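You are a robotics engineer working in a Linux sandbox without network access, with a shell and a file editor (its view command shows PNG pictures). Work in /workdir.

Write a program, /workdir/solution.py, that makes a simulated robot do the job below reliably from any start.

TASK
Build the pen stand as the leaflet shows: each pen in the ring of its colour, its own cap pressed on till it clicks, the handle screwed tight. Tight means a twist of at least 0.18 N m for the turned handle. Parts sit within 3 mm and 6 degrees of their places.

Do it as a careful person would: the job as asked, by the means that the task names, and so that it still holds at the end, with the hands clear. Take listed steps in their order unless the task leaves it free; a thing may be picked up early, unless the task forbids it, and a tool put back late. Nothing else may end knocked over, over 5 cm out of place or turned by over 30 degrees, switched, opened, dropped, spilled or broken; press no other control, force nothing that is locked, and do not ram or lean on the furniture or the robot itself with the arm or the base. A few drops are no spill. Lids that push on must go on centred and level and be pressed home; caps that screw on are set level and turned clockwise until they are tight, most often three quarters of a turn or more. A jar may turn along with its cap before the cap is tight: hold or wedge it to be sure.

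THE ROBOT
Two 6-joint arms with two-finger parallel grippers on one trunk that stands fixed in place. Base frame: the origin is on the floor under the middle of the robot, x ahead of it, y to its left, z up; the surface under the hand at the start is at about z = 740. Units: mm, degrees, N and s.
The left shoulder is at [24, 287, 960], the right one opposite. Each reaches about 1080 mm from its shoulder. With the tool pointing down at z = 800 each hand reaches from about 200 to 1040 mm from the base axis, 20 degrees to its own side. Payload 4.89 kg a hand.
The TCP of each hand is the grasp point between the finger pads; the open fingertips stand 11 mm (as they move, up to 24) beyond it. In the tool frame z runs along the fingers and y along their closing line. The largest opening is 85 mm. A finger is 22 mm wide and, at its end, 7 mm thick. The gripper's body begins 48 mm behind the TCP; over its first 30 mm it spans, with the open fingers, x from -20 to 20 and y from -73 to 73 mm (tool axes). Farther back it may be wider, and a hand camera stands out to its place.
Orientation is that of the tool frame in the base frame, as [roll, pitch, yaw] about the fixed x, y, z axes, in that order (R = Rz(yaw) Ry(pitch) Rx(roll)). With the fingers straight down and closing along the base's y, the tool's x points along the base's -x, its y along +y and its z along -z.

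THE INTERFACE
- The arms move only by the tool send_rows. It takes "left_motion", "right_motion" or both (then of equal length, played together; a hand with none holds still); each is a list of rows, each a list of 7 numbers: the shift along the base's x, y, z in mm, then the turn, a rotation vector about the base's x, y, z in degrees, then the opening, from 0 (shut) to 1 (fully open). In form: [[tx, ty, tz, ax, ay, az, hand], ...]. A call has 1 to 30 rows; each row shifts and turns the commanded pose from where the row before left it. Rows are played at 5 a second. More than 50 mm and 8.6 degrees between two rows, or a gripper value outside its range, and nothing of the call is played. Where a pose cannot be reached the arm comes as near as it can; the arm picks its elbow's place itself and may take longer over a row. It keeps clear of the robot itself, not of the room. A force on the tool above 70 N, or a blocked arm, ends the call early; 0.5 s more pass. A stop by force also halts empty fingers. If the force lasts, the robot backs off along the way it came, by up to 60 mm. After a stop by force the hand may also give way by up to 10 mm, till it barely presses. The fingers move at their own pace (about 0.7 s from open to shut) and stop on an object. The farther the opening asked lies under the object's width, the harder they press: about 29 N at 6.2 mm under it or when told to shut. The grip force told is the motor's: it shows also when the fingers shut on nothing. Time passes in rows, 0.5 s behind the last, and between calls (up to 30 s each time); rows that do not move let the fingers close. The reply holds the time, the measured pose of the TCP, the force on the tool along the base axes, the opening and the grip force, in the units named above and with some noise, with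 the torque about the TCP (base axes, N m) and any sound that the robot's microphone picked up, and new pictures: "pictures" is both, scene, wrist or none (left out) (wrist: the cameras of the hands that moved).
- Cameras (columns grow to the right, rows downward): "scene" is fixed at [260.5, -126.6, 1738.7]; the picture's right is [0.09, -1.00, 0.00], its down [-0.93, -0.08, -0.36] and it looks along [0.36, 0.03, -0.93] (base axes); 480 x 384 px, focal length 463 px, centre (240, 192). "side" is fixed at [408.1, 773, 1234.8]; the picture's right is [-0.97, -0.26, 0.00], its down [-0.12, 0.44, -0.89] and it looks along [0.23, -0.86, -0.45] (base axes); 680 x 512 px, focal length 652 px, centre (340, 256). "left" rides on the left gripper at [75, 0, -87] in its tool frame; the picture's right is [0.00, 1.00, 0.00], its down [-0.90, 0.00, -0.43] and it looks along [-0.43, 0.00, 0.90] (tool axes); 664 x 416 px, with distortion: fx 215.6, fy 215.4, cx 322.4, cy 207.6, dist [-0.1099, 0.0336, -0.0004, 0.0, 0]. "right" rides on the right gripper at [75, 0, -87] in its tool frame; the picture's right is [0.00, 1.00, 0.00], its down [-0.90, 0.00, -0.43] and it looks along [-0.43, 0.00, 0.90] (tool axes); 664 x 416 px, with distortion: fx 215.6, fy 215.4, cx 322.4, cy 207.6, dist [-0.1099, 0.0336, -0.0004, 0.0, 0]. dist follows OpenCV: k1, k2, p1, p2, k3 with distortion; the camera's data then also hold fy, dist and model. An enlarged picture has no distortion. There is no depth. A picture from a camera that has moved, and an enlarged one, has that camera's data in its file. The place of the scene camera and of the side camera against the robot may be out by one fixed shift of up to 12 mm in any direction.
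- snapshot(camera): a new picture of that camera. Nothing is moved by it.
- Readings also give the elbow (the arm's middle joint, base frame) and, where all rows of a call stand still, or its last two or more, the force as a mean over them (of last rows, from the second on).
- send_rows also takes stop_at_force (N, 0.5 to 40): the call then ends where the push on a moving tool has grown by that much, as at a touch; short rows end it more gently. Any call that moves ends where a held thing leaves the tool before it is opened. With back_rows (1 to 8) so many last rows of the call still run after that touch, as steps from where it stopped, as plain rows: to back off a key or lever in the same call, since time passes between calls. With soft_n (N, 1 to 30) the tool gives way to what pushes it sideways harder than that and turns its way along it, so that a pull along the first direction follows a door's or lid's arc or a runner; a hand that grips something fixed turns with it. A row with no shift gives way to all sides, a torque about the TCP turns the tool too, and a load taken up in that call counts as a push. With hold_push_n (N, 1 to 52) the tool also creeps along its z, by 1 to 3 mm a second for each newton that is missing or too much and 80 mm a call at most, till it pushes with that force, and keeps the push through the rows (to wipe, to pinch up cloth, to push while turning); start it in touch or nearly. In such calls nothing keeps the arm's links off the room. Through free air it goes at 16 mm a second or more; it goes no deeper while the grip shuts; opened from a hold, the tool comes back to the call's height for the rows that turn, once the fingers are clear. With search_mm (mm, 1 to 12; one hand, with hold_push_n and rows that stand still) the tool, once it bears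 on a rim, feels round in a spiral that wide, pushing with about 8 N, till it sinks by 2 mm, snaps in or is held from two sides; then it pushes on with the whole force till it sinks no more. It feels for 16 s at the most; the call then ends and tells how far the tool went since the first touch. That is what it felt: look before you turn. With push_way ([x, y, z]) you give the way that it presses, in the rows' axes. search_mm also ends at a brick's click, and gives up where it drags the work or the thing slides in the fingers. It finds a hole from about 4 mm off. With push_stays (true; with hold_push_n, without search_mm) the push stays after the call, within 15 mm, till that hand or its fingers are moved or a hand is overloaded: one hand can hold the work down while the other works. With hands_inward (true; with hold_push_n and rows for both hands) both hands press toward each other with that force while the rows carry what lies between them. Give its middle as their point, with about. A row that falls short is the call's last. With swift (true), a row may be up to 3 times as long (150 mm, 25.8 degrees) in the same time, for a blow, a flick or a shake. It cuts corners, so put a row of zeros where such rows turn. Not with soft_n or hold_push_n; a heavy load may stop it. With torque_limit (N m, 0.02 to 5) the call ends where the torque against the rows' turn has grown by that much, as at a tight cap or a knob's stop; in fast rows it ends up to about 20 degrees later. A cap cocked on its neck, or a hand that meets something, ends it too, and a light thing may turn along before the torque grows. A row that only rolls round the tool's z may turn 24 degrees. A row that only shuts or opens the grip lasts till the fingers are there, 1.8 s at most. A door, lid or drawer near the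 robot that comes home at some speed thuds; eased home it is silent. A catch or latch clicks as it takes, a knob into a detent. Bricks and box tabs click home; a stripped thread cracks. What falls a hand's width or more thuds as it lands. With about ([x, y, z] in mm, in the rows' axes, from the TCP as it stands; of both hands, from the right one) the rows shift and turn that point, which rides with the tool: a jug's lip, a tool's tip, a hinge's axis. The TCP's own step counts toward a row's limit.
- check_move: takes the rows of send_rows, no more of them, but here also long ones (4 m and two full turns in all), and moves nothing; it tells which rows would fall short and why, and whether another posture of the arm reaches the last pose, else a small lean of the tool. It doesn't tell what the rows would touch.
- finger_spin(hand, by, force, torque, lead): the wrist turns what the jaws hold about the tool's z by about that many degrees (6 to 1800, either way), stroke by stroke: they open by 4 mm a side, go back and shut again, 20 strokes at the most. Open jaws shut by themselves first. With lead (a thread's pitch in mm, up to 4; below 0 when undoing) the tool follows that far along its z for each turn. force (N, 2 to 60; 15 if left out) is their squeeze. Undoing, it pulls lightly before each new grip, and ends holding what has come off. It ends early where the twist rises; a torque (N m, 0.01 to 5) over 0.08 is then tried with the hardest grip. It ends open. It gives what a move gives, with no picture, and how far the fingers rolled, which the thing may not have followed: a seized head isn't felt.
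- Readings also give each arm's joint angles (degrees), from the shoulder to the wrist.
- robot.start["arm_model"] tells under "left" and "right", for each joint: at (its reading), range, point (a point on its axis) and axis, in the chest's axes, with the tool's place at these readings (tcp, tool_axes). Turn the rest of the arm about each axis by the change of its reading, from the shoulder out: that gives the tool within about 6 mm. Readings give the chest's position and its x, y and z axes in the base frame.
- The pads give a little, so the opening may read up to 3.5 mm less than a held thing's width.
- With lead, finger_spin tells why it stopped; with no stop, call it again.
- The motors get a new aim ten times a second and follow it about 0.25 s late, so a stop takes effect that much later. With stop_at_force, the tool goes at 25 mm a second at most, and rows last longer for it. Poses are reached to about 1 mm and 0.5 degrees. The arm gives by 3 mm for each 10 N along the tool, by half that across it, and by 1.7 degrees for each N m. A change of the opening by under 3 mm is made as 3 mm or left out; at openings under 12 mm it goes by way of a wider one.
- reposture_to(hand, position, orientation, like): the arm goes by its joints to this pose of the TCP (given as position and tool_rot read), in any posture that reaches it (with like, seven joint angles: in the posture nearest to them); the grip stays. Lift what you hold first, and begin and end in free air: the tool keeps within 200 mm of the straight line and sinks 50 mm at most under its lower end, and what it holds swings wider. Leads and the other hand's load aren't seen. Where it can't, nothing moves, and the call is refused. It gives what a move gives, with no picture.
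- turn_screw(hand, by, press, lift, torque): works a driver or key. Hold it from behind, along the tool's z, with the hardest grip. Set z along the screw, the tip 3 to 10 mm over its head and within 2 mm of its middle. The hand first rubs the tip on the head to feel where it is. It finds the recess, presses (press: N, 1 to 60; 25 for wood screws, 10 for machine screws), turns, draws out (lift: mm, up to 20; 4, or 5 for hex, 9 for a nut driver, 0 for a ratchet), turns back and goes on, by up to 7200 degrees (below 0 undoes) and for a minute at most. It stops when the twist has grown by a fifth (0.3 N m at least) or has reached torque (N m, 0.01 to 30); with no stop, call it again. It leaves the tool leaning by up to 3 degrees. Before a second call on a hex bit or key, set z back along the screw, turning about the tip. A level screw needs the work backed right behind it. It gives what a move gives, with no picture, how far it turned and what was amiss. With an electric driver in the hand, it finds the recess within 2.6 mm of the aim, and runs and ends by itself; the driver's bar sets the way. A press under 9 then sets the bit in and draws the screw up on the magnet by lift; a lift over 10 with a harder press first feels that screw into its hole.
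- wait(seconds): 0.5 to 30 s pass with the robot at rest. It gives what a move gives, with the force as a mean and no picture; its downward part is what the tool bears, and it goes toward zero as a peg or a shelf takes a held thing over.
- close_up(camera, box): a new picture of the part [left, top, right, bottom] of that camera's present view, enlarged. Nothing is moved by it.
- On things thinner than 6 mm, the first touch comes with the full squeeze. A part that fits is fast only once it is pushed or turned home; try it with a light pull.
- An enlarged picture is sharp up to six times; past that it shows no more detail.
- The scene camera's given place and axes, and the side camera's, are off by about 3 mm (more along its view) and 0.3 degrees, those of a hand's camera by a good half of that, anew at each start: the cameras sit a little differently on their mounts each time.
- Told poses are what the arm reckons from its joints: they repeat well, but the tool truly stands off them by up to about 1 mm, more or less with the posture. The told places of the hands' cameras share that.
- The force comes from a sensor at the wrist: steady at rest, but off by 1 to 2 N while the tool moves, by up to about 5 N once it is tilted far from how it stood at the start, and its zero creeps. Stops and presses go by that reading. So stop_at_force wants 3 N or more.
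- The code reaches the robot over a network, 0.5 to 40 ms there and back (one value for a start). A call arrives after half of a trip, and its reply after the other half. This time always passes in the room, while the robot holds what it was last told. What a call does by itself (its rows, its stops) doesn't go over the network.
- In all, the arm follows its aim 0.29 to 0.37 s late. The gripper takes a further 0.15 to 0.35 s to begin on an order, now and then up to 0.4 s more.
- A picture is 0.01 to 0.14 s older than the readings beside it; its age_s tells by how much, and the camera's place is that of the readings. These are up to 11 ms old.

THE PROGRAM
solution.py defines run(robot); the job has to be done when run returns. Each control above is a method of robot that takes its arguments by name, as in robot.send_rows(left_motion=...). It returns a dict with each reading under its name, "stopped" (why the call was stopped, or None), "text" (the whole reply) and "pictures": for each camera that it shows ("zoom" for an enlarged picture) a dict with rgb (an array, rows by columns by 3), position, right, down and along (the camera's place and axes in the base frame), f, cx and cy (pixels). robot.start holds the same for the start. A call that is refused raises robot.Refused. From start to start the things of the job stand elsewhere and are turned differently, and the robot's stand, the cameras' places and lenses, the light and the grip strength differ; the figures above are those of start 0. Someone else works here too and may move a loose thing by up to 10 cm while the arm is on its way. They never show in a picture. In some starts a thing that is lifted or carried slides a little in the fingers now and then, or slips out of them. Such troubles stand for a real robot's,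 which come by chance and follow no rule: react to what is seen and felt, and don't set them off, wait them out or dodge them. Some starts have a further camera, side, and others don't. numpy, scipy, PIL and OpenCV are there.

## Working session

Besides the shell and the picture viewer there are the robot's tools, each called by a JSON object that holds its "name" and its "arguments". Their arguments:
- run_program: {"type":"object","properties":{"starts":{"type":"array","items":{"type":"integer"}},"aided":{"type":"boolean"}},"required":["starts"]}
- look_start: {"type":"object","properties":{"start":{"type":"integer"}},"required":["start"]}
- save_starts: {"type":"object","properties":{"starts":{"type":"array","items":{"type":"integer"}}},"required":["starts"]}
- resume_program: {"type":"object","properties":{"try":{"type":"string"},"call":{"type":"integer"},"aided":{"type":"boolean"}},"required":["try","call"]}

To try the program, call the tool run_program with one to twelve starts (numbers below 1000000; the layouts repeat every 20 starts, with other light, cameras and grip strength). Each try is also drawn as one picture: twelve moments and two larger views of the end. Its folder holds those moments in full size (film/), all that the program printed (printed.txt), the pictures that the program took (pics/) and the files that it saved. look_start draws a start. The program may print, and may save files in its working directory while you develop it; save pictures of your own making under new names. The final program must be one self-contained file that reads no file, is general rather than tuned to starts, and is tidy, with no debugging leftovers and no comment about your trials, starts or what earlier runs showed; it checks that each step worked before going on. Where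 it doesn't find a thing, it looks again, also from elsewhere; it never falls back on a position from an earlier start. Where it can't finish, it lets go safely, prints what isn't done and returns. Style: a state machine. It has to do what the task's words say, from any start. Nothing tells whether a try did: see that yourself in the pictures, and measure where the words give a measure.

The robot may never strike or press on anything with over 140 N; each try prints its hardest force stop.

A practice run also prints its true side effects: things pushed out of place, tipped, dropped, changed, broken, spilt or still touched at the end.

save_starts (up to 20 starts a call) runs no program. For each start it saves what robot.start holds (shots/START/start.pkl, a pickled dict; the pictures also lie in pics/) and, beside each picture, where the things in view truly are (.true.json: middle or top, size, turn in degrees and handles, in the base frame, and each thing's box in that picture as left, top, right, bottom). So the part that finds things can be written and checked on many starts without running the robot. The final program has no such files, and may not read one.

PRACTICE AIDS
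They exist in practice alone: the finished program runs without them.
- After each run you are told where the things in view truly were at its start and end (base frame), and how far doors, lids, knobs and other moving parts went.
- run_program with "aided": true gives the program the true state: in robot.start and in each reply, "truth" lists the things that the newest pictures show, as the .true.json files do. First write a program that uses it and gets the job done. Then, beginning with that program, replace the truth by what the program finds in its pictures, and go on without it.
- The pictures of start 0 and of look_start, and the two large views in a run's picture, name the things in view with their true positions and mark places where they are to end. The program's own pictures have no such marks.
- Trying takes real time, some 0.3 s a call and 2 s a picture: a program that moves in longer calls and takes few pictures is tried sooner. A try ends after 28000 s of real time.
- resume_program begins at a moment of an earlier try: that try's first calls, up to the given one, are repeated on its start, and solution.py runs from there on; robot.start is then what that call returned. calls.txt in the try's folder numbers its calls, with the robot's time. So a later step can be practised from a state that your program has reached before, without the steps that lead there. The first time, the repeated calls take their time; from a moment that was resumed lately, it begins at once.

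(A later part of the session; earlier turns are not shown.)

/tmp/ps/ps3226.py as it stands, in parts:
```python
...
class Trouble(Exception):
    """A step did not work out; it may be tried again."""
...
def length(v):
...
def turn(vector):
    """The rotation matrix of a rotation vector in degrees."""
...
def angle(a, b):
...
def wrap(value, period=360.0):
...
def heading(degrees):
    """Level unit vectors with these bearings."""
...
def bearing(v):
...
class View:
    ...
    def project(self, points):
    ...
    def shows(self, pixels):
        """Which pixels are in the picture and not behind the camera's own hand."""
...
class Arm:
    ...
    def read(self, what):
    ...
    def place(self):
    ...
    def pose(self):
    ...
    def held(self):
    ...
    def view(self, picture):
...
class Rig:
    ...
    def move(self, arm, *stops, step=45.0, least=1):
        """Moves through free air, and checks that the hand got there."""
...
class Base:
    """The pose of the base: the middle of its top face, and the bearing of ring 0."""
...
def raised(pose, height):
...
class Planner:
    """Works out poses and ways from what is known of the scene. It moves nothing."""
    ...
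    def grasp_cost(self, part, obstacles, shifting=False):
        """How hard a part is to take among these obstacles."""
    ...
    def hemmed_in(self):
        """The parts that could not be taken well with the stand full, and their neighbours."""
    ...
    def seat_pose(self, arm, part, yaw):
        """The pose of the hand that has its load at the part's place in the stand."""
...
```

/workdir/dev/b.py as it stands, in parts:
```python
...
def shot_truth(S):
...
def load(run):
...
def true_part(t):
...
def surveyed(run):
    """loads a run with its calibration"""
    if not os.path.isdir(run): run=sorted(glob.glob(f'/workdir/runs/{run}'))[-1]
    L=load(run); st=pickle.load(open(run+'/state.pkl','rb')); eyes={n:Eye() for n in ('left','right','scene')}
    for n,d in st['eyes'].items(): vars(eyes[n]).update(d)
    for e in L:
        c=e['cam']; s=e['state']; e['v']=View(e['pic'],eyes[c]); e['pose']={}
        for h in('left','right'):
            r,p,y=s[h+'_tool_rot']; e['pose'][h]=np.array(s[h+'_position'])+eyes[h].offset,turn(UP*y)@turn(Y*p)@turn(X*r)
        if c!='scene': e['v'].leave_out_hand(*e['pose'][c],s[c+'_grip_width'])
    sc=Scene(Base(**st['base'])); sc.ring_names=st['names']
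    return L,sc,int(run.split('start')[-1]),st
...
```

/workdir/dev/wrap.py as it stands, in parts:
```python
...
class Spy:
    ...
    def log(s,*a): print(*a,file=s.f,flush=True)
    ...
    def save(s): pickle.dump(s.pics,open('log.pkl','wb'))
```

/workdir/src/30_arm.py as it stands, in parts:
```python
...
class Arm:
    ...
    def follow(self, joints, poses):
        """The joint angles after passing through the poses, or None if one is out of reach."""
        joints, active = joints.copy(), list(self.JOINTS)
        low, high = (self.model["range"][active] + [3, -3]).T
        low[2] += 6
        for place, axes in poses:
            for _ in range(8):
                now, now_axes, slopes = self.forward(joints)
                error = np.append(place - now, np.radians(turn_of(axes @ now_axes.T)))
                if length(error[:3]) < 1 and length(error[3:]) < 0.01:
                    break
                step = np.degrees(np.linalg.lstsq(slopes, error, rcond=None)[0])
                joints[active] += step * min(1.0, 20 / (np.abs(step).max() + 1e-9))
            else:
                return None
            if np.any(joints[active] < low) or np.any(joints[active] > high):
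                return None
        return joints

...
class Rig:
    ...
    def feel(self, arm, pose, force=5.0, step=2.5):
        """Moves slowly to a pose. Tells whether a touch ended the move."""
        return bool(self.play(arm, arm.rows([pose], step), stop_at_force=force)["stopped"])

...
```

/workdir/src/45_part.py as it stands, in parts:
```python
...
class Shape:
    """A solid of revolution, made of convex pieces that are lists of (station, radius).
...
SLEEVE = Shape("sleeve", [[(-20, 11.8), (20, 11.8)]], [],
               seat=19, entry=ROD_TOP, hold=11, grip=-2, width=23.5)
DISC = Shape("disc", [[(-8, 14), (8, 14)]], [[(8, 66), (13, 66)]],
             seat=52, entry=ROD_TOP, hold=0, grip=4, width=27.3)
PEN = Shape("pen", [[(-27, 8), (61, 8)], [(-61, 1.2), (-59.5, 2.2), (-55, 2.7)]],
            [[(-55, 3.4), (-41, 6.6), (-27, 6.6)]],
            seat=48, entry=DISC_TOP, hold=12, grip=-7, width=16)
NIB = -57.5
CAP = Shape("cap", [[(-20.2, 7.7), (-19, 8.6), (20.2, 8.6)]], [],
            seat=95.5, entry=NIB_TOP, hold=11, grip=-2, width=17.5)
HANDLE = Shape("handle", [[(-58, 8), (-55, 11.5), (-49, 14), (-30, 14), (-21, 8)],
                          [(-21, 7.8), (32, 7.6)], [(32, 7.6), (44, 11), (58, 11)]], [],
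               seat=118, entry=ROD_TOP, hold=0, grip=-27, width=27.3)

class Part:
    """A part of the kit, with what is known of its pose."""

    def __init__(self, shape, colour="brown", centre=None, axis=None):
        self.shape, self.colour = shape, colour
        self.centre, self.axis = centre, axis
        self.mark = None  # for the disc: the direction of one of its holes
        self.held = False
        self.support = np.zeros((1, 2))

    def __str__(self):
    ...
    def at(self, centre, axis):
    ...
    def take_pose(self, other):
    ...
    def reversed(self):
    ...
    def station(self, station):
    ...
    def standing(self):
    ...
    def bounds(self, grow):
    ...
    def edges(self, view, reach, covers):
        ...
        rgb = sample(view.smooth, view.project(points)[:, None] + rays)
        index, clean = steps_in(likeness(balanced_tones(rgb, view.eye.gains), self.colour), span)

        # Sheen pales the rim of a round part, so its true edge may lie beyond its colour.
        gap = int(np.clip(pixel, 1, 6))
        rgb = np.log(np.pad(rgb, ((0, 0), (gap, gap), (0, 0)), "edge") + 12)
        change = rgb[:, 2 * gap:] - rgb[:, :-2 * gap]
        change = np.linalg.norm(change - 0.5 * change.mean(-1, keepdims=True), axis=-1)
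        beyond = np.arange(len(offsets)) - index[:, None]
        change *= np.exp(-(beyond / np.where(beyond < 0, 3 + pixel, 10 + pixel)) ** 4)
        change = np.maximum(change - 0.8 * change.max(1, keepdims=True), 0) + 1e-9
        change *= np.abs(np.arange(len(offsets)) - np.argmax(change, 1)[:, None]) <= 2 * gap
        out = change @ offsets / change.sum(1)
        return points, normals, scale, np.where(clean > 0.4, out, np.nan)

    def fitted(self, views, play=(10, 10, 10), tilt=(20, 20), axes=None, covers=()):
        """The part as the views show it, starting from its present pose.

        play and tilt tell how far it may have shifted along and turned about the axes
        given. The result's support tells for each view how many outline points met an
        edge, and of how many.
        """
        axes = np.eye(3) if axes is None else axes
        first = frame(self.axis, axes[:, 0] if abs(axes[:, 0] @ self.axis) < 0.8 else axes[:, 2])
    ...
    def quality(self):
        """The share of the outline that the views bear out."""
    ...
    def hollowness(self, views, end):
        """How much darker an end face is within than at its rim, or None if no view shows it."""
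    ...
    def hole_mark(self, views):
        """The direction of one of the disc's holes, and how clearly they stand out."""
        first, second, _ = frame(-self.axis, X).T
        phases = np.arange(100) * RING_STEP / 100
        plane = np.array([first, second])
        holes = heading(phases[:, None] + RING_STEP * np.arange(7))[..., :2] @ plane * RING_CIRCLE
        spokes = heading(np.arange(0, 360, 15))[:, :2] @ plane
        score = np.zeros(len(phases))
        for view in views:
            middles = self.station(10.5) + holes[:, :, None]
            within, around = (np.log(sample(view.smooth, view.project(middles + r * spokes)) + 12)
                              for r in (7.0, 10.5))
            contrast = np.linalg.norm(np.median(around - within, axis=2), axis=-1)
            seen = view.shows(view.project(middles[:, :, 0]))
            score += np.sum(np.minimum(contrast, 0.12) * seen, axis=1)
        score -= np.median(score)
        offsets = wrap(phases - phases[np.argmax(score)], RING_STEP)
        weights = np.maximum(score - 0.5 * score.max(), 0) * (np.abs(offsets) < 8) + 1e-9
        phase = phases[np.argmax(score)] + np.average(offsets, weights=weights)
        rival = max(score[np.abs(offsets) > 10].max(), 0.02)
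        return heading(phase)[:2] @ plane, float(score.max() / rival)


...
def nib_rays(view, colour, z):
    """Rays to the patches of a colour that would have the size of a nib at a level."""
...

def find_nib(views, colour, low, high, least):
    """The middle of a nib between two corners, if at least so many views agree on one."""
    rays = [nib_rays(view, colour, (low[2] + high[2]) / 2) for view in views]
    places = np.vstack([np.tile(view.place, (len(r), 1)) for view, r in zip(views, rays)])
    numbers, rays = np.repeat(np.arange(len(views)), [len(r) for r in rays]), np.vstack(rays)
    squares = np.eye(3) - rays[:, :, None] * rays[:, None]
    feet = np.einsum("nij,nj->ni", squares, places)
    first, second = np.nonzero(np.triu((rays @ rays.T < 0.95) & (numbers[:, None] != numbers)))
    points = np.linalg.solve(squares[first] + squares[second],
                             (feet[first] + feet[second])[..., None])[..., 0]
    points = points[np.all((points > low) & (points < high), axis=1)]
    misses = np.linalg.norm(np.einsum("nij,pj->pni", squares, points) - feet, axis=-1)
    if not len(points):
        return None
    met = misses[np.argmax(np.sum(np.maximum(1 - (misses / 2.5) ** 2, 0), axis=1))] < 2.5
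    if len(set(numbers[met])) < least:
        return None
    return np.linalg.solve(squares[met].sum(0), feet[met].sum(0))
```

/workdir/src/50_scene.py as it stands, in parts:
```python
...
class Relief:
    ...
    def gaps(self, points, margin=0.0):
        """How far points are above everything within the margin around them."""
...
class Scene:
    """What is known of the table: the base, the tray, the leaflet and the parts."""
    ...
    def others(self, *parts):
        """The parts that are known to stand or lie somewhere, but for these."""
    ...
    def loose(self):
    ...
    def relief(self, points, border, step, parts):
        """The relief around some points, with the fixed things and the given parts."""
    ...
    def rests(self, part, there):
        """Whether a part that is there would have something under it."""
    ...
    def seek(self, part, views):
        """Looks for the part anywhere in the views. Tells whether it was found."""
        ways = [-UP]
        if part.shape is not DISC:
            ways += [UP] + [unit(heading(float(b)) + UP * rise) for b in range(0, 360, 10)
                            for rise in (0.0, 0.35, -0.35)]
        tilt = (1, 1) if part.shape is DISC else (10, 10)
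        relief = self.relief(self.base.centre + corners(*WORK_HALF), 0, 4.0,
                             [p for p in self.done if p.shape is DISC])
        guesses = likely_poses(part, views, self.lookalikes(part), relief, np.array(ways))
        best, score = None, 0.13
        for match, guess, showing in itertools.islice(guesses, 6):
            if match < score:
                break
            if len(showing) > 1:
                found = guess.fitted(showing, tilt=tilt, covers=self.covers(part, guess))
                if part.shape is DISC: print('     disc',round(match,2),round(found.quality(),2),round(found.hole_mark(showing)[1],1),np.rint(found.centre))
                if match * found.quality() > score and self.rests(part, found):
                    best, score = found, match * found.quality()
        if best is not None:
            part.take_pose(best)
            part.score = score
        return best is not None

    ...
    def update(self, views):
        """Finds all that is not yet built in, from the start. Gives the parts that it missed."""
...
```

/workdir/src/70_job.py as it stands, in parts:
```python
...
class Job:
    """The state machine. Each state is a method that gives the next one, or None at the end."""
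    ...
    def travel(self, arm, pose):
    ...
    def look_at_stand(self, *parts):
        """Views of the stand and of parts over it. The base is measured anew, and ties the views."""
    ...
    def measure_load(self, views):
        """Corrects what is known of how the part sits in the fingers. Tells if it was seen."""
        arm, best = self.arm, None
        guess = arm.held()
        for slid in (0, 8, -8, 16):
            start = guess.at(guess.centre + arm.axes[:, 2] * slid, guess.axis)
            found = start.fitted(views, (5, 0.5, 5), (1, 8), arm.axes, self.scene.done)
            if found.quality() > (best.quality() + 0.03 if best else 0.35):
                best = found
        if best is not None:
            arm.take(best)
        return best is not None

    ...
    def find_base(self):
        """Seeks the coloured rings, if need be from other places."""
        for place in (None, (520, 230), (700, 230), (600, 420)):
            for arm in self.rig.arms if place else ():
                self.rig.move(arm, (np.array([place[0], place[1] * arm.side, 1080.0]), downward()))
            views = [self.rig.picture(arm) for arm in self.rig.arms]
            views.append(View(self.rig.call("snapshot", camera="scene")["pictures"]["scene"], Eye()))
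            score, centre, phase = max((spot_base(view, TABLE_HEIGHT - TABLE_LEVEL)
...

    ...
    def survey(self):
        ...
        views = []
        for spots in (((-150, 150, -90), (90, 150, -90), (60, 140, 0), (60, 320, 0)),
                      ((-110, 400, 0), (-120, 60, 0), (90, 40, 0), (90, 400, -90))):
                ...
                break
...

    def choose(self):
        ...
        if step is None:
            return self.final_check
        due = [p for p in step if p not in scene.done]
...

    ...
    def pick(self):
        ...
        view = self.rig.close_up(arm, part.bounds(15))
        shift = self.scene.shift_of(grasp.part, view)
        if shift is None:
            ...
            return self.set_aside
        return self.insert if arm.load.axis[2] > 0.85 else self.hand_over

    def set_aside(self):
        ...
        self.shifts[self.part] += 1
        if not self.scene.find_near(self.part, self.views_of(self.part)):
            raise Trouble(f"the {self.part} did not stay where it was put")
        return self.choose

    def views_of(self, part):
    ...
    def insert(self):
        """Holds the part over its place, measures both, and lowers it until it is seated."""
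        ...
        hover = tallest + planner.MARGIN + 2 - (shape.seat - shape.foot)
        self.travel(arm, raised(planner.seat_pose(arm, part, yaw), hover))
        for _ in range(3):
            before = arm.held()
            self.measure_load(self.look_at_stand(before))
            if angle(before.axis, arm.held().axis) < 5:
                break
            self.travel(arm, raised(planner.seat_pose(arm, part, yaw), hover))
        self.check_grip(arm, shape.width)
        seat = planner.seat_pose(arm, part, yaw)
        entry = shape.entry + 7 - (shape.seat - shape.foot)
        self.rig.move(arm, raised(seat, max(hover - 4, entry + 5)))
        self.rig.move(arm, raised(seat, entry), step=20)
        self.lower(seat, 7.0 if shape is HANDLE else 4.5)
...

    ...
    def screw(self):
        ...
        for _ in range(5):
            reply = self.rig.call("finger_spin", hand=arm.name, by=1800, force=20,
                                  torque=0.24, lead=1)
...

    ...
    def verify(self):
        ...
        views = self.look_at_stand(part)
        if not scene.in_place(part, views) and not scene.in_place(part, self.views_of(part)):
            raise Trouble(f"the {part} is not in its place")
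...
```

```bash
cd /workdir; python - <<'E'
p='src/50_scene.py'; s=open(p).read()
s=s.replace('''                if part.shape is DISC: print('     disc',round(match,2),round(found.quality(),2),round(found.hole_mark(showing)[1],1),np.rint(found.centre))
                if match * found.quality() > score and self.rests(part, found):
                    best, score = found, match * found.quality()
''','''                match *= found.quality()
                if part.shape is DISC:
                    match *= min(0.5 + found.hole_mark(showing)[2] / 10, 1)
                if match > score and self.rests(part, found):
                    best, score = found, match
''')
s+='''
    def settled(self, part):
        """The part as it would rest on the ground, if it all but lies or stands flat on it."""
        ground = part.centre[2] - self.relief(part.centre, 10, 1.0, []).gaps(part.centre, 2.0)
        if abs(part.axis[2]) > 0.99:
            height, axis = part.shape.foot, part.axis * UP
        elif abs(part.axis[2]) < 0.16:
            radii = [piece[:, 1].max() for piece in part.shape.painted if piece[:, 1].max() > 5]
            height, axis = (radii[0] + radii[-1]) / 2, part.axis * [1, 1, 0]
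        else:
            return None
        if abs(part.centre[2] - ground - height) > 4:
            return None
        return part.at([*part.centre[:2], ground + height], axis)

    def refit(self, part, views):
        """Corrects the pose of a loose part by close views. Tells whether they show it."""
        if part.shape is PEN and part.standing():
            nib = find_nib(views, part.colour, part.station(NIB), (9, 9, 16))
            if nib is not None:
                part.centre = nib - part.axis * NIB
            return nib is not None
        covers = self.covers(part, part)
        guesses = [part, part.reversed()] if part.shape in (PEN, HANDLE) else [part]
        tilt = (1, 1) if part.shape is DISC else (15, 15)
        found = max((guess.fitted(views, tilt=tilt, covers=covers) for guess in guesses),
                    key=Part.quality)
        if found.quality() < 0.5:
            return False
        if part.shape is DISC:
            found = found.tilted_to_holes(views)
        flat = self.settled(found)
        if flat is not None:
            found = flat.fitted(views, (5, 5, 0.01), (0.01, 0.01 if flat.axis[2] else 10),
                                covers=covers)
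        part.take_pose(found)
        return True

    def study(self, part, views):
        """Learns from close views all that is needed to take a part. Tells whether it could."""
        if not (self.refit(part, views) or self.seek(part, views) and self.refit(part, views)):
            return False
        for other in self.others(part, *self.done):
            if sum(view.shows(view.project(other.bounds(0))).all() for view in views) > 1:
                self.refit(other, views)
        if part.shape is DISC:
            part.mark, _, clarity = part.hole_mark(views)
            return clarity > 4
        if part.shape is CAP:
            signs = [end * np.clip(hollow - HOLLOW, -0.2, 0.2) for end in (1, -1)
                     if (hollow := part.hollowness(views, end)) is not None]
            if sum(signs) < 0:
                part.axis = -part.axis
            return abs(sum(signs)) > 0.15
        return True

    def shift_of(self, part, view):
        """How far a last view shows a part to be off its known place; None if it is gone."""
        if part.shape is PEN and part.standing():
            nib = part.station(NIB)
            rays = nib_rays(view, part.colour, nib[2])
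            shifts = view.place + rays * (nib[2] - view.place[2]) / rays[:, 2:] - nib
            shift = min(shifts, key=length, default=None)
        else:
            covers = [p for p in self.covers(part, part) if str(p) != str(part)]
            found = part.fitted([view], (1.5, 1.5, 0.01), (1, 1), covers=covers)
            shift = found.centre - part.centre if found.quality() > 0.4 else None
        return shift if shift is not None and length(shift) < 4 else None

    def in_place(self, part, views):
        """Whether the views show a part at its place in the stand."""
        home = self.home(part)
        if part.shape is PEN:
            return find_nib(views, part.colour, home.station(NIB), (6, 6, 4)) is not None
        covers = [p for p in self.done if p is not part and p.shape is not SLEEVE]
        found = home.fitted(views, (4, 4, 6), (1, 1), covers=covers)
        off = found.centre - home.centre
        return found.quality() > 0.35 and length(off[:2]) < 5 and abs(off[2]) < 3.5
'''
open(p,'w').write(s)

p='src/45_part.py'; s=open(p).read()
s=s.replace('''def find_nib(views, colour, low, high, least):
    """The middle of a nib between two corners, if at least so many views agree on one."""
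    rays = [nib_rays(view, colour, (low[2] + high[2]) / 2) for view in views]''','''def find_nib(views, colour, near, reach):
    """The middle of a nib within reach of a point, if two views agree on one."""
    rays = [nib_rays(view, colour, near[2]) for view in views]''')
s=s.replace("np.all((points > low) & (points < high), axis=1)","np.all(np.abs(points - near) < reach, axis=1)").replace("if len(set(numbers[met])) < least:","if len(set(numbers[met])) < 2:")
s=s.replace("NIB = -57.5\n","").replace('''

class Part:''','''NIB = -57.5    # station of the middle of a pen's nib
HOLLOW = 0.3   # an end of a cap that is darker within by more than this is its mouth


class Part:''',1)
s=s.replace('''        """The direction of one of the disc's holes, and how clearly they stand out."""''','''        """The direction of one of the disc's holes, their contrast, and how clear the answer is."""''')
s=s.replace('''        score -= np.median(score)
''','''        contrast = score.max()
        score -= np.median(score)
''').replace('''        return heading(phase)[:2] @ plane, float(score.max() / rival)
''','''        return heading(phase)[:2] @ plane, float(contrast), float(score.max() / rival)

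    def tilted_to_holes(self, views):
        """The disc with the tilt at which its holes stand out most."""
        best = self.at(self.centre, -UP)
        for step in (7.0, 3.5, 1.7):
            tilts = [best.at(best.centre, turn(step * way) @ best.axis)
                     for way in (0 * UP, *heading(np.arange(0, 360, 60)))]
            best = max(tilts, key=lambda disc: disc.hole_mark(views)[1])
        return best
''')
old=s[s.index("        beyond = np.arange(len(offsets)) - index[:, None]"):s.index("    def fitted(self, views, play")]
new='''        beyond = np.arange(len(offsets)) - index[:, None]
        window = np.exp(-(beyond / np.where(beyond < 0, 3 + pixel, 10 + pixel)) ** 4)
        found = clean > 0.4
        if self.shape is PEN and self.held:
            # Where sheen or the label takes all the colour, any sharp edge nearby will do.
            window[~found] = np.exp(-(offsets / reach) ** 2)
            found |= np.max(change * window, axis=1) > 0.1
        change *= window
        change = np.maximum(change - 0.8 * change.max(1, keepdims=True), 0) + 1e-9
        change *= np.abs(np.arange(len(offsets)) - np.argmax(change, 1)[:, None]) <= 2 * gap
        return points, normals, scale, np.where(found, change @ offsets / change.sum(1), np.nan)

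'''
s=s.replace(old,new)
open(p,'w').write(s)

p='src/70_job.py'; s=open(p).read()
s=s.replace('''        if not self.scene.find_near(self.part, self.views_of(self.part)):
            raise Trouble(f"the {self.part} did not stay where it was put")
''','')
s=s.replace("((-150, 150, -90), (90, 150, -90), (60, 140, 0), (60, 320, 0))","((-150, 190, -90), (90, 190, -90), (60, 140, 0), (60, 320, 0))")
s=s.replace('''            found = start.fitted(views, (5, 0.5, 5), (1, 8), arm.axes, self.scene.done)''','''            tilt = (1, 1 if guess.shape is DISC else 8)
            found = start.fitted(views, (5, 0.5, 5), tilt, arm.axes, self.scene.done)''')
s=s.replace('''        self.travel(arm, raised(planner.seat_pose(arm, part, yaw), hover))
        for _ in range(3):
            before = arm.held()
            self.measure_load(self.look_at_stand(before))
            if angle(before.axis, arm.held().axis) < 5:
                break
            self.travel(arm, raised(planner.seat_pose(arm, part, yaw), hover))
''','''        for _ in range(3):
            self.travel(arm, raised(planner.seat_pose(arm, part, 0), hover))
            before = arm.held()
            self.measure_load(self.look_at_stand(before))
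            if angle(before.axis, arm.held().axis) < 5:
                break
''').replace("        self.rig.move(arm, raised(seat, max(hover - 4, entry + 5)))\n","        self.rig.move(arm, raised(seat, hover))\n")
open(p,'w').write(s)
E
cat > dev/run.py <<'E'
"""dev: runs the job with logging"""
from b import *
import b,time,traceback
from wrap import Spy
Shape.__reduce__=lambda s:s.name.upper()
Shape.__module__='b'
def go(robot,resume=None,stop=None):
    s=Spy(robot); log=s.log
    if resume:
        j,name=pickle.load(open(resume,'rb')); j.rig.robot=s; j.rig.readings.update({k:v for k,v in robot.start.items() if k!='pictures'}); first=getattr(j,name)
    else: j=Job(s); first=j.find_base
    f=lambda v:str(np.round(np.asarray(v,float),1).tolist()).replace(' ','')
    def truth(p):
        for t in s.truth.values():
            q=true_part(t) if any(k in t['name'] for k in('pen','disc','sleeve')) else None
            if q is not None and str(q)==str(p): return q,t
        return None,None
    def err(p):
        q,t=truth(p)
        if q is None or p.centre is None: return ''
        a=angle(p.axis,q.axis); a=min(a,180-a) if p.shape is SLEEVE else a
        m=' mark %.1f'%wrap(bearing(p.mark)-t['yaw']-270,RING_STEP) if p.mark is not None else ''
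        return f'err {f(p.centre-q.centre)} {a:.0f}deg'+m
    def patch(cls,name,after):
        fn=getattr(cls,name)
        def g(self,*a,**k):
            r=fn(self,*a,**k); after(self,r,*a,**k); return r
        setattr(cls,name,g)
    hol=lambda p,v:' hollow '+f([-9 if h is None else h*10 for h in (p.hollowness(v,1),p.hollowness(v,-1))]) if p.shape is CAP else ''
    patch(Scene,'update',lambda sc,r,v:(log('  update missing',*r,'|',*[f'{p}:{err(p)}' for p in sc.loose() if p.centre is not None and truth(p)[0] is not None and length(p.centre-truth(p)[0].centre)>5]),
        pickle.dump(dict(eyes={a.name:vars(a.eye) for a in j.rig.arms},base=vars(sc.base),names=sc.ring_names),open('state.pkl','wb')) if not os.path.exists('state.pkl') else 0))
    patch(Scene,'study',lambda sc,r,p,v:log('  study',r,len(v),err(p),hol(p,v)))
    patch(Scene,'shift_of',lambda sc,r,p,v:log('  shift',None if r is None else f(r),'cost %.1f open %.1f'%(j.grasp.cost,j.grasp.opening),'tilt %.0f'%angle(j.grasp.pose[1][:,2],-UP)))
    patch(Scene,'in_place',lambda sc,r,p,v:log('  in_place',r,err(sc.home(p))))
    ml=Job.measure_load
    def measure(self,v):
        a=self.arm; b4=a.load; e0=err(a.held()); r=ml(self,v)
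        log('  load',r,'q%.2f'%a.load.quality(),'d',f(a.load.centre-b4.centre),'%.0fdeg'%angle(a.load.axis,b4.axis),'before',e0,'after',err(a.held()),hol(a.held(),v) if a.load.axis[2]<.8 else ''); return r
    Job.measure_load=measure
    def felt(rig,r,arm,pose,*a,**k):
        d=arm.place-pose[0]
        if r or length(d)>1.5: log('  feel',r,f(d),'F',f(arm.read('force')))
    patch(Rig,'feel',felt)
    def called(rig,r,control,**k):
        t=r.get('text','')
        if 'heard' in t: log('  HEARD',t[t.index('heard')+6:].split('\n')[0][:60])
        if 'out of reach' in t: log('  REACH',t[t.index('out of reach'):].split('\n')[0][:160])
        if r.get('stopped') and 'stop_at_force' not in k: log('  STOP',control,str(r['stopped'])[:160])
        if control=='finger_spin': log('  spin',r.get('fingers rolled'),r.get('strokes'),f(j.arm.place-j.scene.base.centre))
    patch(Rig,'call',called)
    os.makedirs('states',exist_ok=True)
    class Stop(Exception): pass
    for name in 'find_base calibrate survey choose inspect pick set_aside hand_over insert press screw release verify final_check recover give_up'.split():
        def make(name,fn):
            def state(self):
                s.tag=name+' '+str(self.part)
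                r=self.rig.robot; self.rig.robot=None; lens=[a.lens for a in self.rig.arms]; self.rig.readings.pop('pictures',None)
                for a in self.rig.arms:
                    if a.lens: a.lens=dict(a.lens,rgb=np.zeros_like(a.lens['rgb']))
                if name in('survey','choose','pick','hand_over','insert','verify','final_check','recover','screw'):
                    import zlib; pickle.dump((self,name),open(f'states/{s.n}_{name}.pkl','wb'))
                self.rig.robot=r
                if name not in('choose','release'): log(f"{name} {self.part if name!='survey' else ''}{' SHIFT' if self.shifting else ''} #{s.n} t{self.rig.readings['t']:.0f} r{time.time()-s.t0:.0f}")
                if stop and stop(self,name): raise Stop
                try: return fn(self)
                except Trouble as e: log('  TROUBLE',e); raise
            state.__name__=name; return state
        setattr(Job,name,make(name,getattr(Job,name)))
    j.find_base0=None
    try:
        if resume: j.find_base=getattr(j,first.__name__)
        j.run()
    except Stop: pass
    except Exception: log(traceback.format_exc()); raise
    finally: s.save()
E
cat > solution.py <<'E'
import sys; sys.path.insert(0,'/workdir/dev')
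from run import go
def run(robot): go(robot)
E
cat > dev/last.sh <<'E'
d=$(ls -d /workdir/runs/${1:-*} | tail -1); echo $d; cut -c1-${2:-220} $d/dev.txt
E
cd dev; python -c "from run import *"; cat > t3.py <<'E'
# planner on true layouts
from b import *
import time
L,sc0,S,st=surveyed('016_start1')
class R: pass
for S in range(20):
    T=shot_truth(S); B=np.array(T['purple paint pen']['centre'])+[55,-112,0]; B[2]=775.4
    sc=Scene(Base(B,0)); sc.ring_names=COLOURS; sc.tray=np.array([B[0]+30,B[1],B[2]-25,0]); sc.leaflet=np.array([B[0]+190,B[1],B[2]-36,0])
    tp={str(p):p for p in map(true_part,T.values())}
    for p in sc.parts:
        if str(p) in tp: p.take_pose(tp[str(p)])
    pl=Planner(None,sc); t=time.time()
    h=pl.hemmed_in(); t=time.time()-t
    print(S,'%.1fs'%t,'sleeve %.1f disc %.1f'%tuple(pl.grasp_cost(p,sc.others()) for p in sc.parts[:2]),'pens',np.round([pl.grasp_cost(p,sc.others()) for p in sc.steps[2]],1),'hemmed',*['%s %.1f'%(p.colour,pl.grasp_cost(p,sc.others(),True)) for p in h])
E
python t3.py
```

```text
0 0.8s sleeve 1.5 disc 0.0 pens [1. 0. 1. 0. 1. 1. 1.] hemmed
1 8.4s sleeve 0.0 disc 0.0 pens [1. 0. 1. 0. 1. 1. 1.] hemmed green 0.1 purple 2.1 pink 1.6
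2 6.6s sleeve 0.0 disc 0.0 pens [1. 0. 1. 0. 1. 1. 1.] hemmed orange 2.4 blue 2.1
3 4.0s sleeve 0.0 disc 0.0 pens [1. 0. 1. 0. 1. 1. 1.] hemmed blue 9.4
4 5.5s sleeve 0.0 disc 0.0 pens [1. 0. 1. 0. 1. 1. 1.] hemmed pink 2.0
5 4.7s sleeve 1.7 disc 0.0 pens [1. 0. 1. 0. 1. 1. 1.] hemmed pink 3.8
6 5.7s sleeve 0.0 disc 0.0 pens [1. 0. 1. 0. 1. 1. 1.] hemmed red 0.1 orange 0.0
7 2.4s sleeve 0.0 disc 0.5 pens [1. 0. 1. 0. 1. 1. 1.] hemmed pink 2.4
8 1.3s sleeve 0.0 disc 0.0 pens [1. 0. 1. 0. 1. 1. 1.] hemmed
9 1.3s sleeve 0.0 disc 0.0 pens [1. 0. 1. 0. 1. 1. 1.] hemmed
10 9.6s sleeve 0.0 disc 0.0 pens [1. 0. 1. 0. 1. 1. 1.] hemmed red 0.5 purple 0.0 pink 13.0
11 0.8s sleeve 0.0 disc 0.0 pens [1. 0. 1. 0. 1. 1. 1.] hemmed
12 3.4s sleeve 0.0 disc 0.0 pens [1. 0. 1. 0. 1. 1. 1.] hemmed orange 2.3
13 0.9s sleeve 0.0 disc 0.0 pens [1. 0. 1. 0. 1. 1. 1.] hemmed
14 3.8s sleeve 0.0 disc 0.0 pens [1. 0. 1. 0. 1. 1. 1.] hemmed red 1.9
15 0.7s sleeve 0.0 disc 0.0 pens [1. 0. 1. 0. 1. 1. 1.] hemmed
16 2.4s sleeve 0.0 disc 0.0 pens [1. 0. 1. 0. 1. 1. 1.] hemmed red 2.1
17 10.2s sleeve 0.0 disc 0.0 pens [1. 0. 1. 0. 1. 1. 1.] hemmed yellow 2.9 green 1.5 purple 2.2
18 7.0s sleeve 0.0 disc 0.5 pens [1. 0. 1. 0. 1. 1. 1.] hemmed red 8.5 purple 0.5
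19 3.8s sleeve 0.0 disc 0.5 pens [1. 0. 1. 0. 1. 1. 1.] hemmed orange 0.2 purple 0.7
```

```bash
cd /workdir && ls && wc -l src/*.py dev/*.py && cat src/10_head.py src/20_camera.py src/25_colour.py src/28_hand.py
```

```text
dev
pics
runs
shots
solution.py
src
start0
v
   116 src/10_head.py
   109 src/20_camera.py
    50 src/25_colour.py
    34 src/28_hand.py
   201 src/30_arm.py
   122 src/40_stand.py
   378 src/45_part.py
   341 src/50_scene.py
   309 src/60_plan.py
   418 src/70_job.py
    90 dev/b.py
   121 dev/lib.py
    16 dev/mont.py
    22 dev/rect.py
    75 dev/run.py
    15 dev/t.py
     9 dev/t2.py
    14 dev/t3.py
    21 dev/wrap.py
  2461 total
"""Builds the pen stand: sleeve, clear disc, seven pens, their caps and the handle.

The job is a state machine (class Job). Everything is found with the cameras: the
rings of the base calibrate both hand cameras, and the parts are fitted as solids of
revolution to their outlines. Parts that lie are passed from one hand to the other,
which leaves them along the fingers, ready to be set down from above.
Units are mm, degrees, N and N m.
"""
import collections
import copy
import functools
import itertools

import cv2
import numpy as np
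from scipy.optimize import least_squares, linear_sum_assignment

X, Y, UP = np.eye(3)

# The kit. Levels count from the top face of the base.
BASE_RADIUS = 73.0
RING_CIRCLE = 50.0
RING_RADIUS = 17.0
RING_STEP = 360.0 / 7
ROD_TOP = 72.0
DISC_TOP = 44.0
NIB_TOP = 109.0
TRAY_LEVEL = -25.0
TABLE_LEVEL = -36.0
TABLE_HEIGHT = 740.0
WORK_HALF = (345.0, 600.0)  # how far from the base parts are looked for

# The tray that the kit comes on, about its own middle: pegs (x, y, radius, height),
# racks (x, y, half depth, half width, height) and the sockets in them.
TRAY_HALF = (125.0, 340.0)
TRAY_PEGS = ([(-15, y, 5.7, 10) for y in (-130, -185, -240, -295)]
             + [(-85, y, 5.7, 10) for y in (-185, -240, -295)]
             + [(-85, -130, 2.7, 13), (70, -200, 2.7, 13)])
TRAY_RACKS = [(-85, 206, 17.5, 112, 23), (67.5, 135, 46, 17.5, 23)]
TRAY_SOCKETS = [(-85, 112 + 47 * n) for n in range(5)] + [(40, 135), (95, 135)]
LEAFLET_WIDTH = 420.0
LEAFLET_HEIGHT = 275.0
LEAFLET_LEAN = 26.0

FULL_WIDTH = 85.0


class Trouble(Exception):
    """A step did not work out; it may be tried again."""


# ------------------------------------------------------------------ geometry

def unit(v):
    v = np.asarray(v, float)
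    return v / np.maximum(np.linalg.norm(v, axis=-1, keepdims=True), 1e-12)


def length(v):
    return float(np.linalg.norm(v))


def turn(vector):
    """The rotation matrix of a rotation vector in degrees."""
    return cv2.Rodrigues(np.radians(np.asarray(vector, float)))[0]


def turn_of(matrix):
    """The rotation vector of a matrix, in degrees."""
    return np.degrees(cv2.Rodrigues(np.ascontiguousarray(matrix, float))[0].ravel())


def angle(a, b):
    return float(np.degrees(np.arctan2(length(np.cross(a, b)), np.dot(a, b))))


def align(a, b):
    """The rotation vector that takes direction a to direction b the shortest way."""
    return unit(np.cross(a, b)) * angle(a, b)


def wrap(value, period=360.0):
    return (value + period / 2) % period - period / 2


def heading(degrees):
    """Level unit vectors with these bearings."""
    a = np.radians(degrees)
    return np.stack([np.cos(a), np.sin(a), 0 * a], -1)


def bearing(v):
    return float(np.degrees(np.arctan2(v[1], v[0])))


def frame(z, x):
    """Axes with the given z, and with x as near to the given one as can be."""
    z = unit(z)
    x = unit(np.asarray(x, float) - z * np.dot(x, z))
    return np.column_stack([x, np.cross(z, x), z])


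def across(axis):
    """Two unit vectors square to an axis."""
    axes = frame(axis, UP if abs(axis[2]) < 0.8 else X)
    return axes[:, 0], axes[:, 1]


def downward(yaw=0.0):
    """Fingers straight down; at yaw 0 the camera is on the robot's side."""
    return turn(UP * yaw) @ np.diag([-1.0, 1.0, -1.0])


def lean_and_yaw(axes):
    lean = align(-UP, axes[:, 2])
    return lean, bearing(-turn(-lean) @ axes[:, 0])


# ------------------------------------------------------------------ cameras

class View:
    """A picture with the camera that took it."""

    def __init__(self, picture, eye):
        self.eye = eye
        self.rgb = np.asarray(picture["rgb"], np.uint8)
        self.size = np.array(self.rgb.shape[1::-1])
        self.focal = np.array([picture["f"], picture.get("fy", picture["f"])], float)
        self.centre = np.array([picture["cx"], picture["cy"]], float) - 0.5
        self.dist = np.array(picture.get("dist", np.zeros(5)), float)
        self.told_place = np.array(picture["position"], float)
        self.told_axes = frame(picture["along"], picture["right"])
        self.smooth = cv2.GaussianBlur(np.float32(self.rgb), (0, 0), 0.7)
        self.tones = None
        self.masks = {}
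        self.doubt = 0.4  # by how many mm all of the picture may be off
        self.open = np.ones(self.rgb.shape[:2], np.uint8)
        self.correct()

    def correct(self):
        """Applies what is known about the errors of the camera's mount and of its arm."""
        self.place = self.told_place + self.told_axes @ self.eye.mount[:3] + self.eye.offset
        self.axes = self.told_axes @ turn(self.eye.mount[3:])

    def project(self, points):
        q = (np.asarray(points, float) - self.place) @ self.axes
        n = q[..., :2] / np.maximum(q[..., 2:], 1.0)
        if self.dist.any():
            k1, k2, p1, p2, k3 = self.dist
            x, y = n[..., 0], n[..., 1]
            r2 = np.minimum(x * x + y * y, 9.0)
            gain = 1 + r2 * (k1 + r2 * (k2 + r2 * k3))
            n = np.stack([x * gain + 2 * p1 * x * y + p2 * (r2 + 2 * x * x),
                          y * gain + p1 * (r2 + 2 * y * y) + 2 * p2 * x * y], -1)
        return np.clip(n * self.focal + self.centre, -9000, 9000)

    def rays(self, pixels):
        matrix = np.array([[self.focal[0], 0, self.centre[0]],
                           [0, self.focal[1], self.centre[1]], [0, 0, 1]])
        pixels = np.asarray(pixels, float).reshape(-1, 1, 2)
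        n = cv2.undistortPointsIter(pixels, matrix, self.dist, None, None, (3, 30, 1e-9))
        return unit(np.column_stack([n[:, 0], np.ones(len(n))]) @ self.axes.T)

    def on_level(self, pixels, z):
        rays = self.rays(pixels)
        return self.place + rays * ((z - self.place[2]) / np.minimum(rays[:, 2:], -0.05))

    def scale(self, points):
        """About how many pixels a millimetre spans at these points."""
        points = np.asarray(points, float)
        side = unit(np.cross(points - self.place, self.axes[:, 1]))
        rise = unit(np.cross(points - self.place, side))
        here = self.project(points)
        return np.sqrt(np.linalg.norm(self.project(points + side) - here, axis=-1)
                       * np.linalg.norm(self.project(points + rise) - here, axis=-1)) + 1e-6

    def mask(self, colour):
        """How surely each pixel has the colour."""
        if self.tones is None:
            self.tones = balanced_tones(self.smooth, self.eye.gains)
        if colour not in self.masks:
            self.masks[colour] = likeness(self.tones, colour)
        return self.masks[colour]

    def fill(self, image, points, value):
        """Paints the outline of a convex thing into an image of this view."""
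        points = points[(points - self.place) @ self.axes[:, 2] > 15]
        if len(points) > 2:
            cv2.fillConvexPoly(image, cv2.convexHull(np.int32(np.rint(self.project(points)))), value)

    def leave_out_hand(self, place, axes, width):
        for piece in hand_pieces(int(round(width)))[:5]:
            self.fill(self.open, place + piece @ axes.T, 0)
        self.open[:2] = self.open[-2:] = self.open[:, :2] = self.open[:, -2:] = 0

    def without(self, outlines):
        """The open part of the picture, but for some convex things."""
        image = self.open.copy()
        for points in outlines:
            self.fill(image, points, 0)
        return image

    def shows(self, pixels):
        """Which pixels are in the picture and not behind the camera's own hand."""
        inside = np.all((pixels >= 0) & (pixels <= self.size - 1), axis=-1)
        return inside & (sample(self.open, pixels) > 0)


def sample(image, pixels):
    """The image's values at pixels, an array of any shape that ends in (column, row)."""
    shape = pixels.shape[:-1]
    flat = pixels.reshape(-1, 2).astype(np.float32)
    count = len(flat)
    flat = np.pad(flat, ((0, -count % 512 if count else 512), (0, 0))).reshape(-1, 512, 2)
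    values = cv2.remap(image, flat, None, cv2.INTER_LINEAR, borderMode=cv2.BORDER_REPLICATE)
    return values.reshape((-1,) + image.shape[2:])[:count].reshape(shape + image.shape[2:])


class Eye:
    """A camera, with the corrections and the colours that were learnt for it."""

    def __init__(self):
        self.mount = np.zeros(6)
        self.offset = np.zeros(3)
        self.gains = np.ones(3)


# ------------------------------------------------------------------ colours

# The rings in white light; a camera's white balance is learnt from them.
RING_RGB = {"red": (165, 59, 56), "orange": (187, 90, 43), "yellow": (197, 154, 40),
            "green": (75, 133, 62), "blue": (66, 85, 149), "purple": (104, 66, 122),
            "pink": (195, 113, 128)}
COLOURS = list(RING_RGB)

# Ranges of hue, saturation and brightness, as balanced_tones measures them.
TONES = {"red": ((18, 37), (0.30, 2), (14, 999)), "orange": ((38, 59), (0.33, 2), (25, 999)),
         "yellow": ((63, 92), (0.26, 2), (25, 999)), "green": ((120, 178), (0.12, 2), (20, 999)),
         "blue": ((234, 278), (0.14, 2), (20, 999)), "purple": ((292, 348), (0.11, 2), (20, 999)),
         "pink": ((-12, 27), (0.11, 0.31), (45, 999)), "brown": ((22, 53.5), (0.09, 0.38), (10, 142)),
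         "wood": ((45, 75), (0.08, 0.3), (50, 999)), "white": ((-400, 400), (-1, 0.09), (125, 999))}


def tint_of(rgb):
    rgb = np.asarray(rgb, np.float32) + 2
    return rgb / rgb.sum(-1, keepdims=True)


def balanced_tones(rgb, gains):
    """Hue, saturation and brightness after white balance."""
    rgb = np.asarray(rgb, np.float32) / np.float32(gains)
    red, green, blue = np.moveaxis(tint_of(rgb), -1, 0)
    u, w = red - green, (red + green) / 2 - blue
    return np.degrees(np.arctan2(w, u)), np.hypot(u, w), rgb.mean(-1)


def likeness(tones, colour):
    """From 0 to 1: how surely these tones have the colour."""
    hue, saturation, brightness = tones
    hues, saturations, brightnesses = TONES[colour]
    if colour == "brown":
        # The darker it is, the less red a brown need be to stand out from the pale woods.
        hue = hue + np.maximum(brightness - 80, -36) / 12
    margins = [(hues[1] - hues[0]) / 2 - np.abs(wrap(hue - np.float32(np.mean(hues)))),
               np.minimum(saturation - saturations[0], saturations[1] - saturation) * 80,
               np.minimum(brightness - brightnesses[0], brightnesses[1] - brightness) / 5]
    return np.clip(np.min(margins, axis=0) / 5 + 0.5, 0, 1).astype(np.float32)


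def name_rings(rgb):
    """The colour of each ring, and the camera's gains, from the rings' values in a picture."""
    known = np.log(list(RING_RGB.values()))
    gains = np.exp(np.mean(np.log(rgb + 1.0) - known, axis=0))
    misfit = np.linalg.norm(tint_of(rgb / gains)[:, None] - tint_of(np.exp(known)), axis=-1)
    return [COLOURS[i] for i in linear_sum_assignment(misfit)[1]], gains


# ------------------------------------------------------------------ the gripper

def tip_reach(width):
    """How far the fingertips stand beyond the TCP at an opening."""
    return float(np.sqrt(57.5 ** 2 - (width / 2 - 5.7) ** 2) - 33)


def block(*ranges, step):
    lines = [np.linspace(low, high, int(np.ceil((high - low) / step)) + 1) for low, high in ranges]
    return np.array(list(itertools.product(*lines)), float)


@functools.lru_cache(maxsize=None)
def hand_pieces(width):
    """Points in the tool's axes: both pads, both linkages and the palm, then all the rest."""
    tip, inner = tip_reach(width), width / 2
    pad = block((-11, 11), (inner, inner + 7.5), (tip - 36, tip), step=3.8)
    link = []
    for z in np.arange(tip - 36, -92, -6):
        outer = np.interp(-z, [36 - tip, 49 - tip, 66, 88], [inner + 8.5, inner + 32, 70, 73])
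        half = 14.5 if z > tip - 41 else 19.5
        link.append(block((-half, half), (min(inner, 70 + z), outer), (z, z), step=7))
    link = np.vstack(link)
    palm = block((-20, 20), (-30, 30), (-90, -50), step=14)
    rims = [radius * heading(np.arange(0, 360, 12)) + UP * z for radius, z in
            ((25, -92), (38, -96), (38, -120), (45, -150), (60, -180), (60, -230), (60, -280))]
    camera = block((-54, 100), (-16, 16), (-122, -88), step=11)
    return pad, pad * [1, -1, 1], link, link * [1, -1, 1], palm, np.vstack([*rims, camera])


def hand_points(width):
    return np.vstack(hand_pieces(int(round(width))))
```

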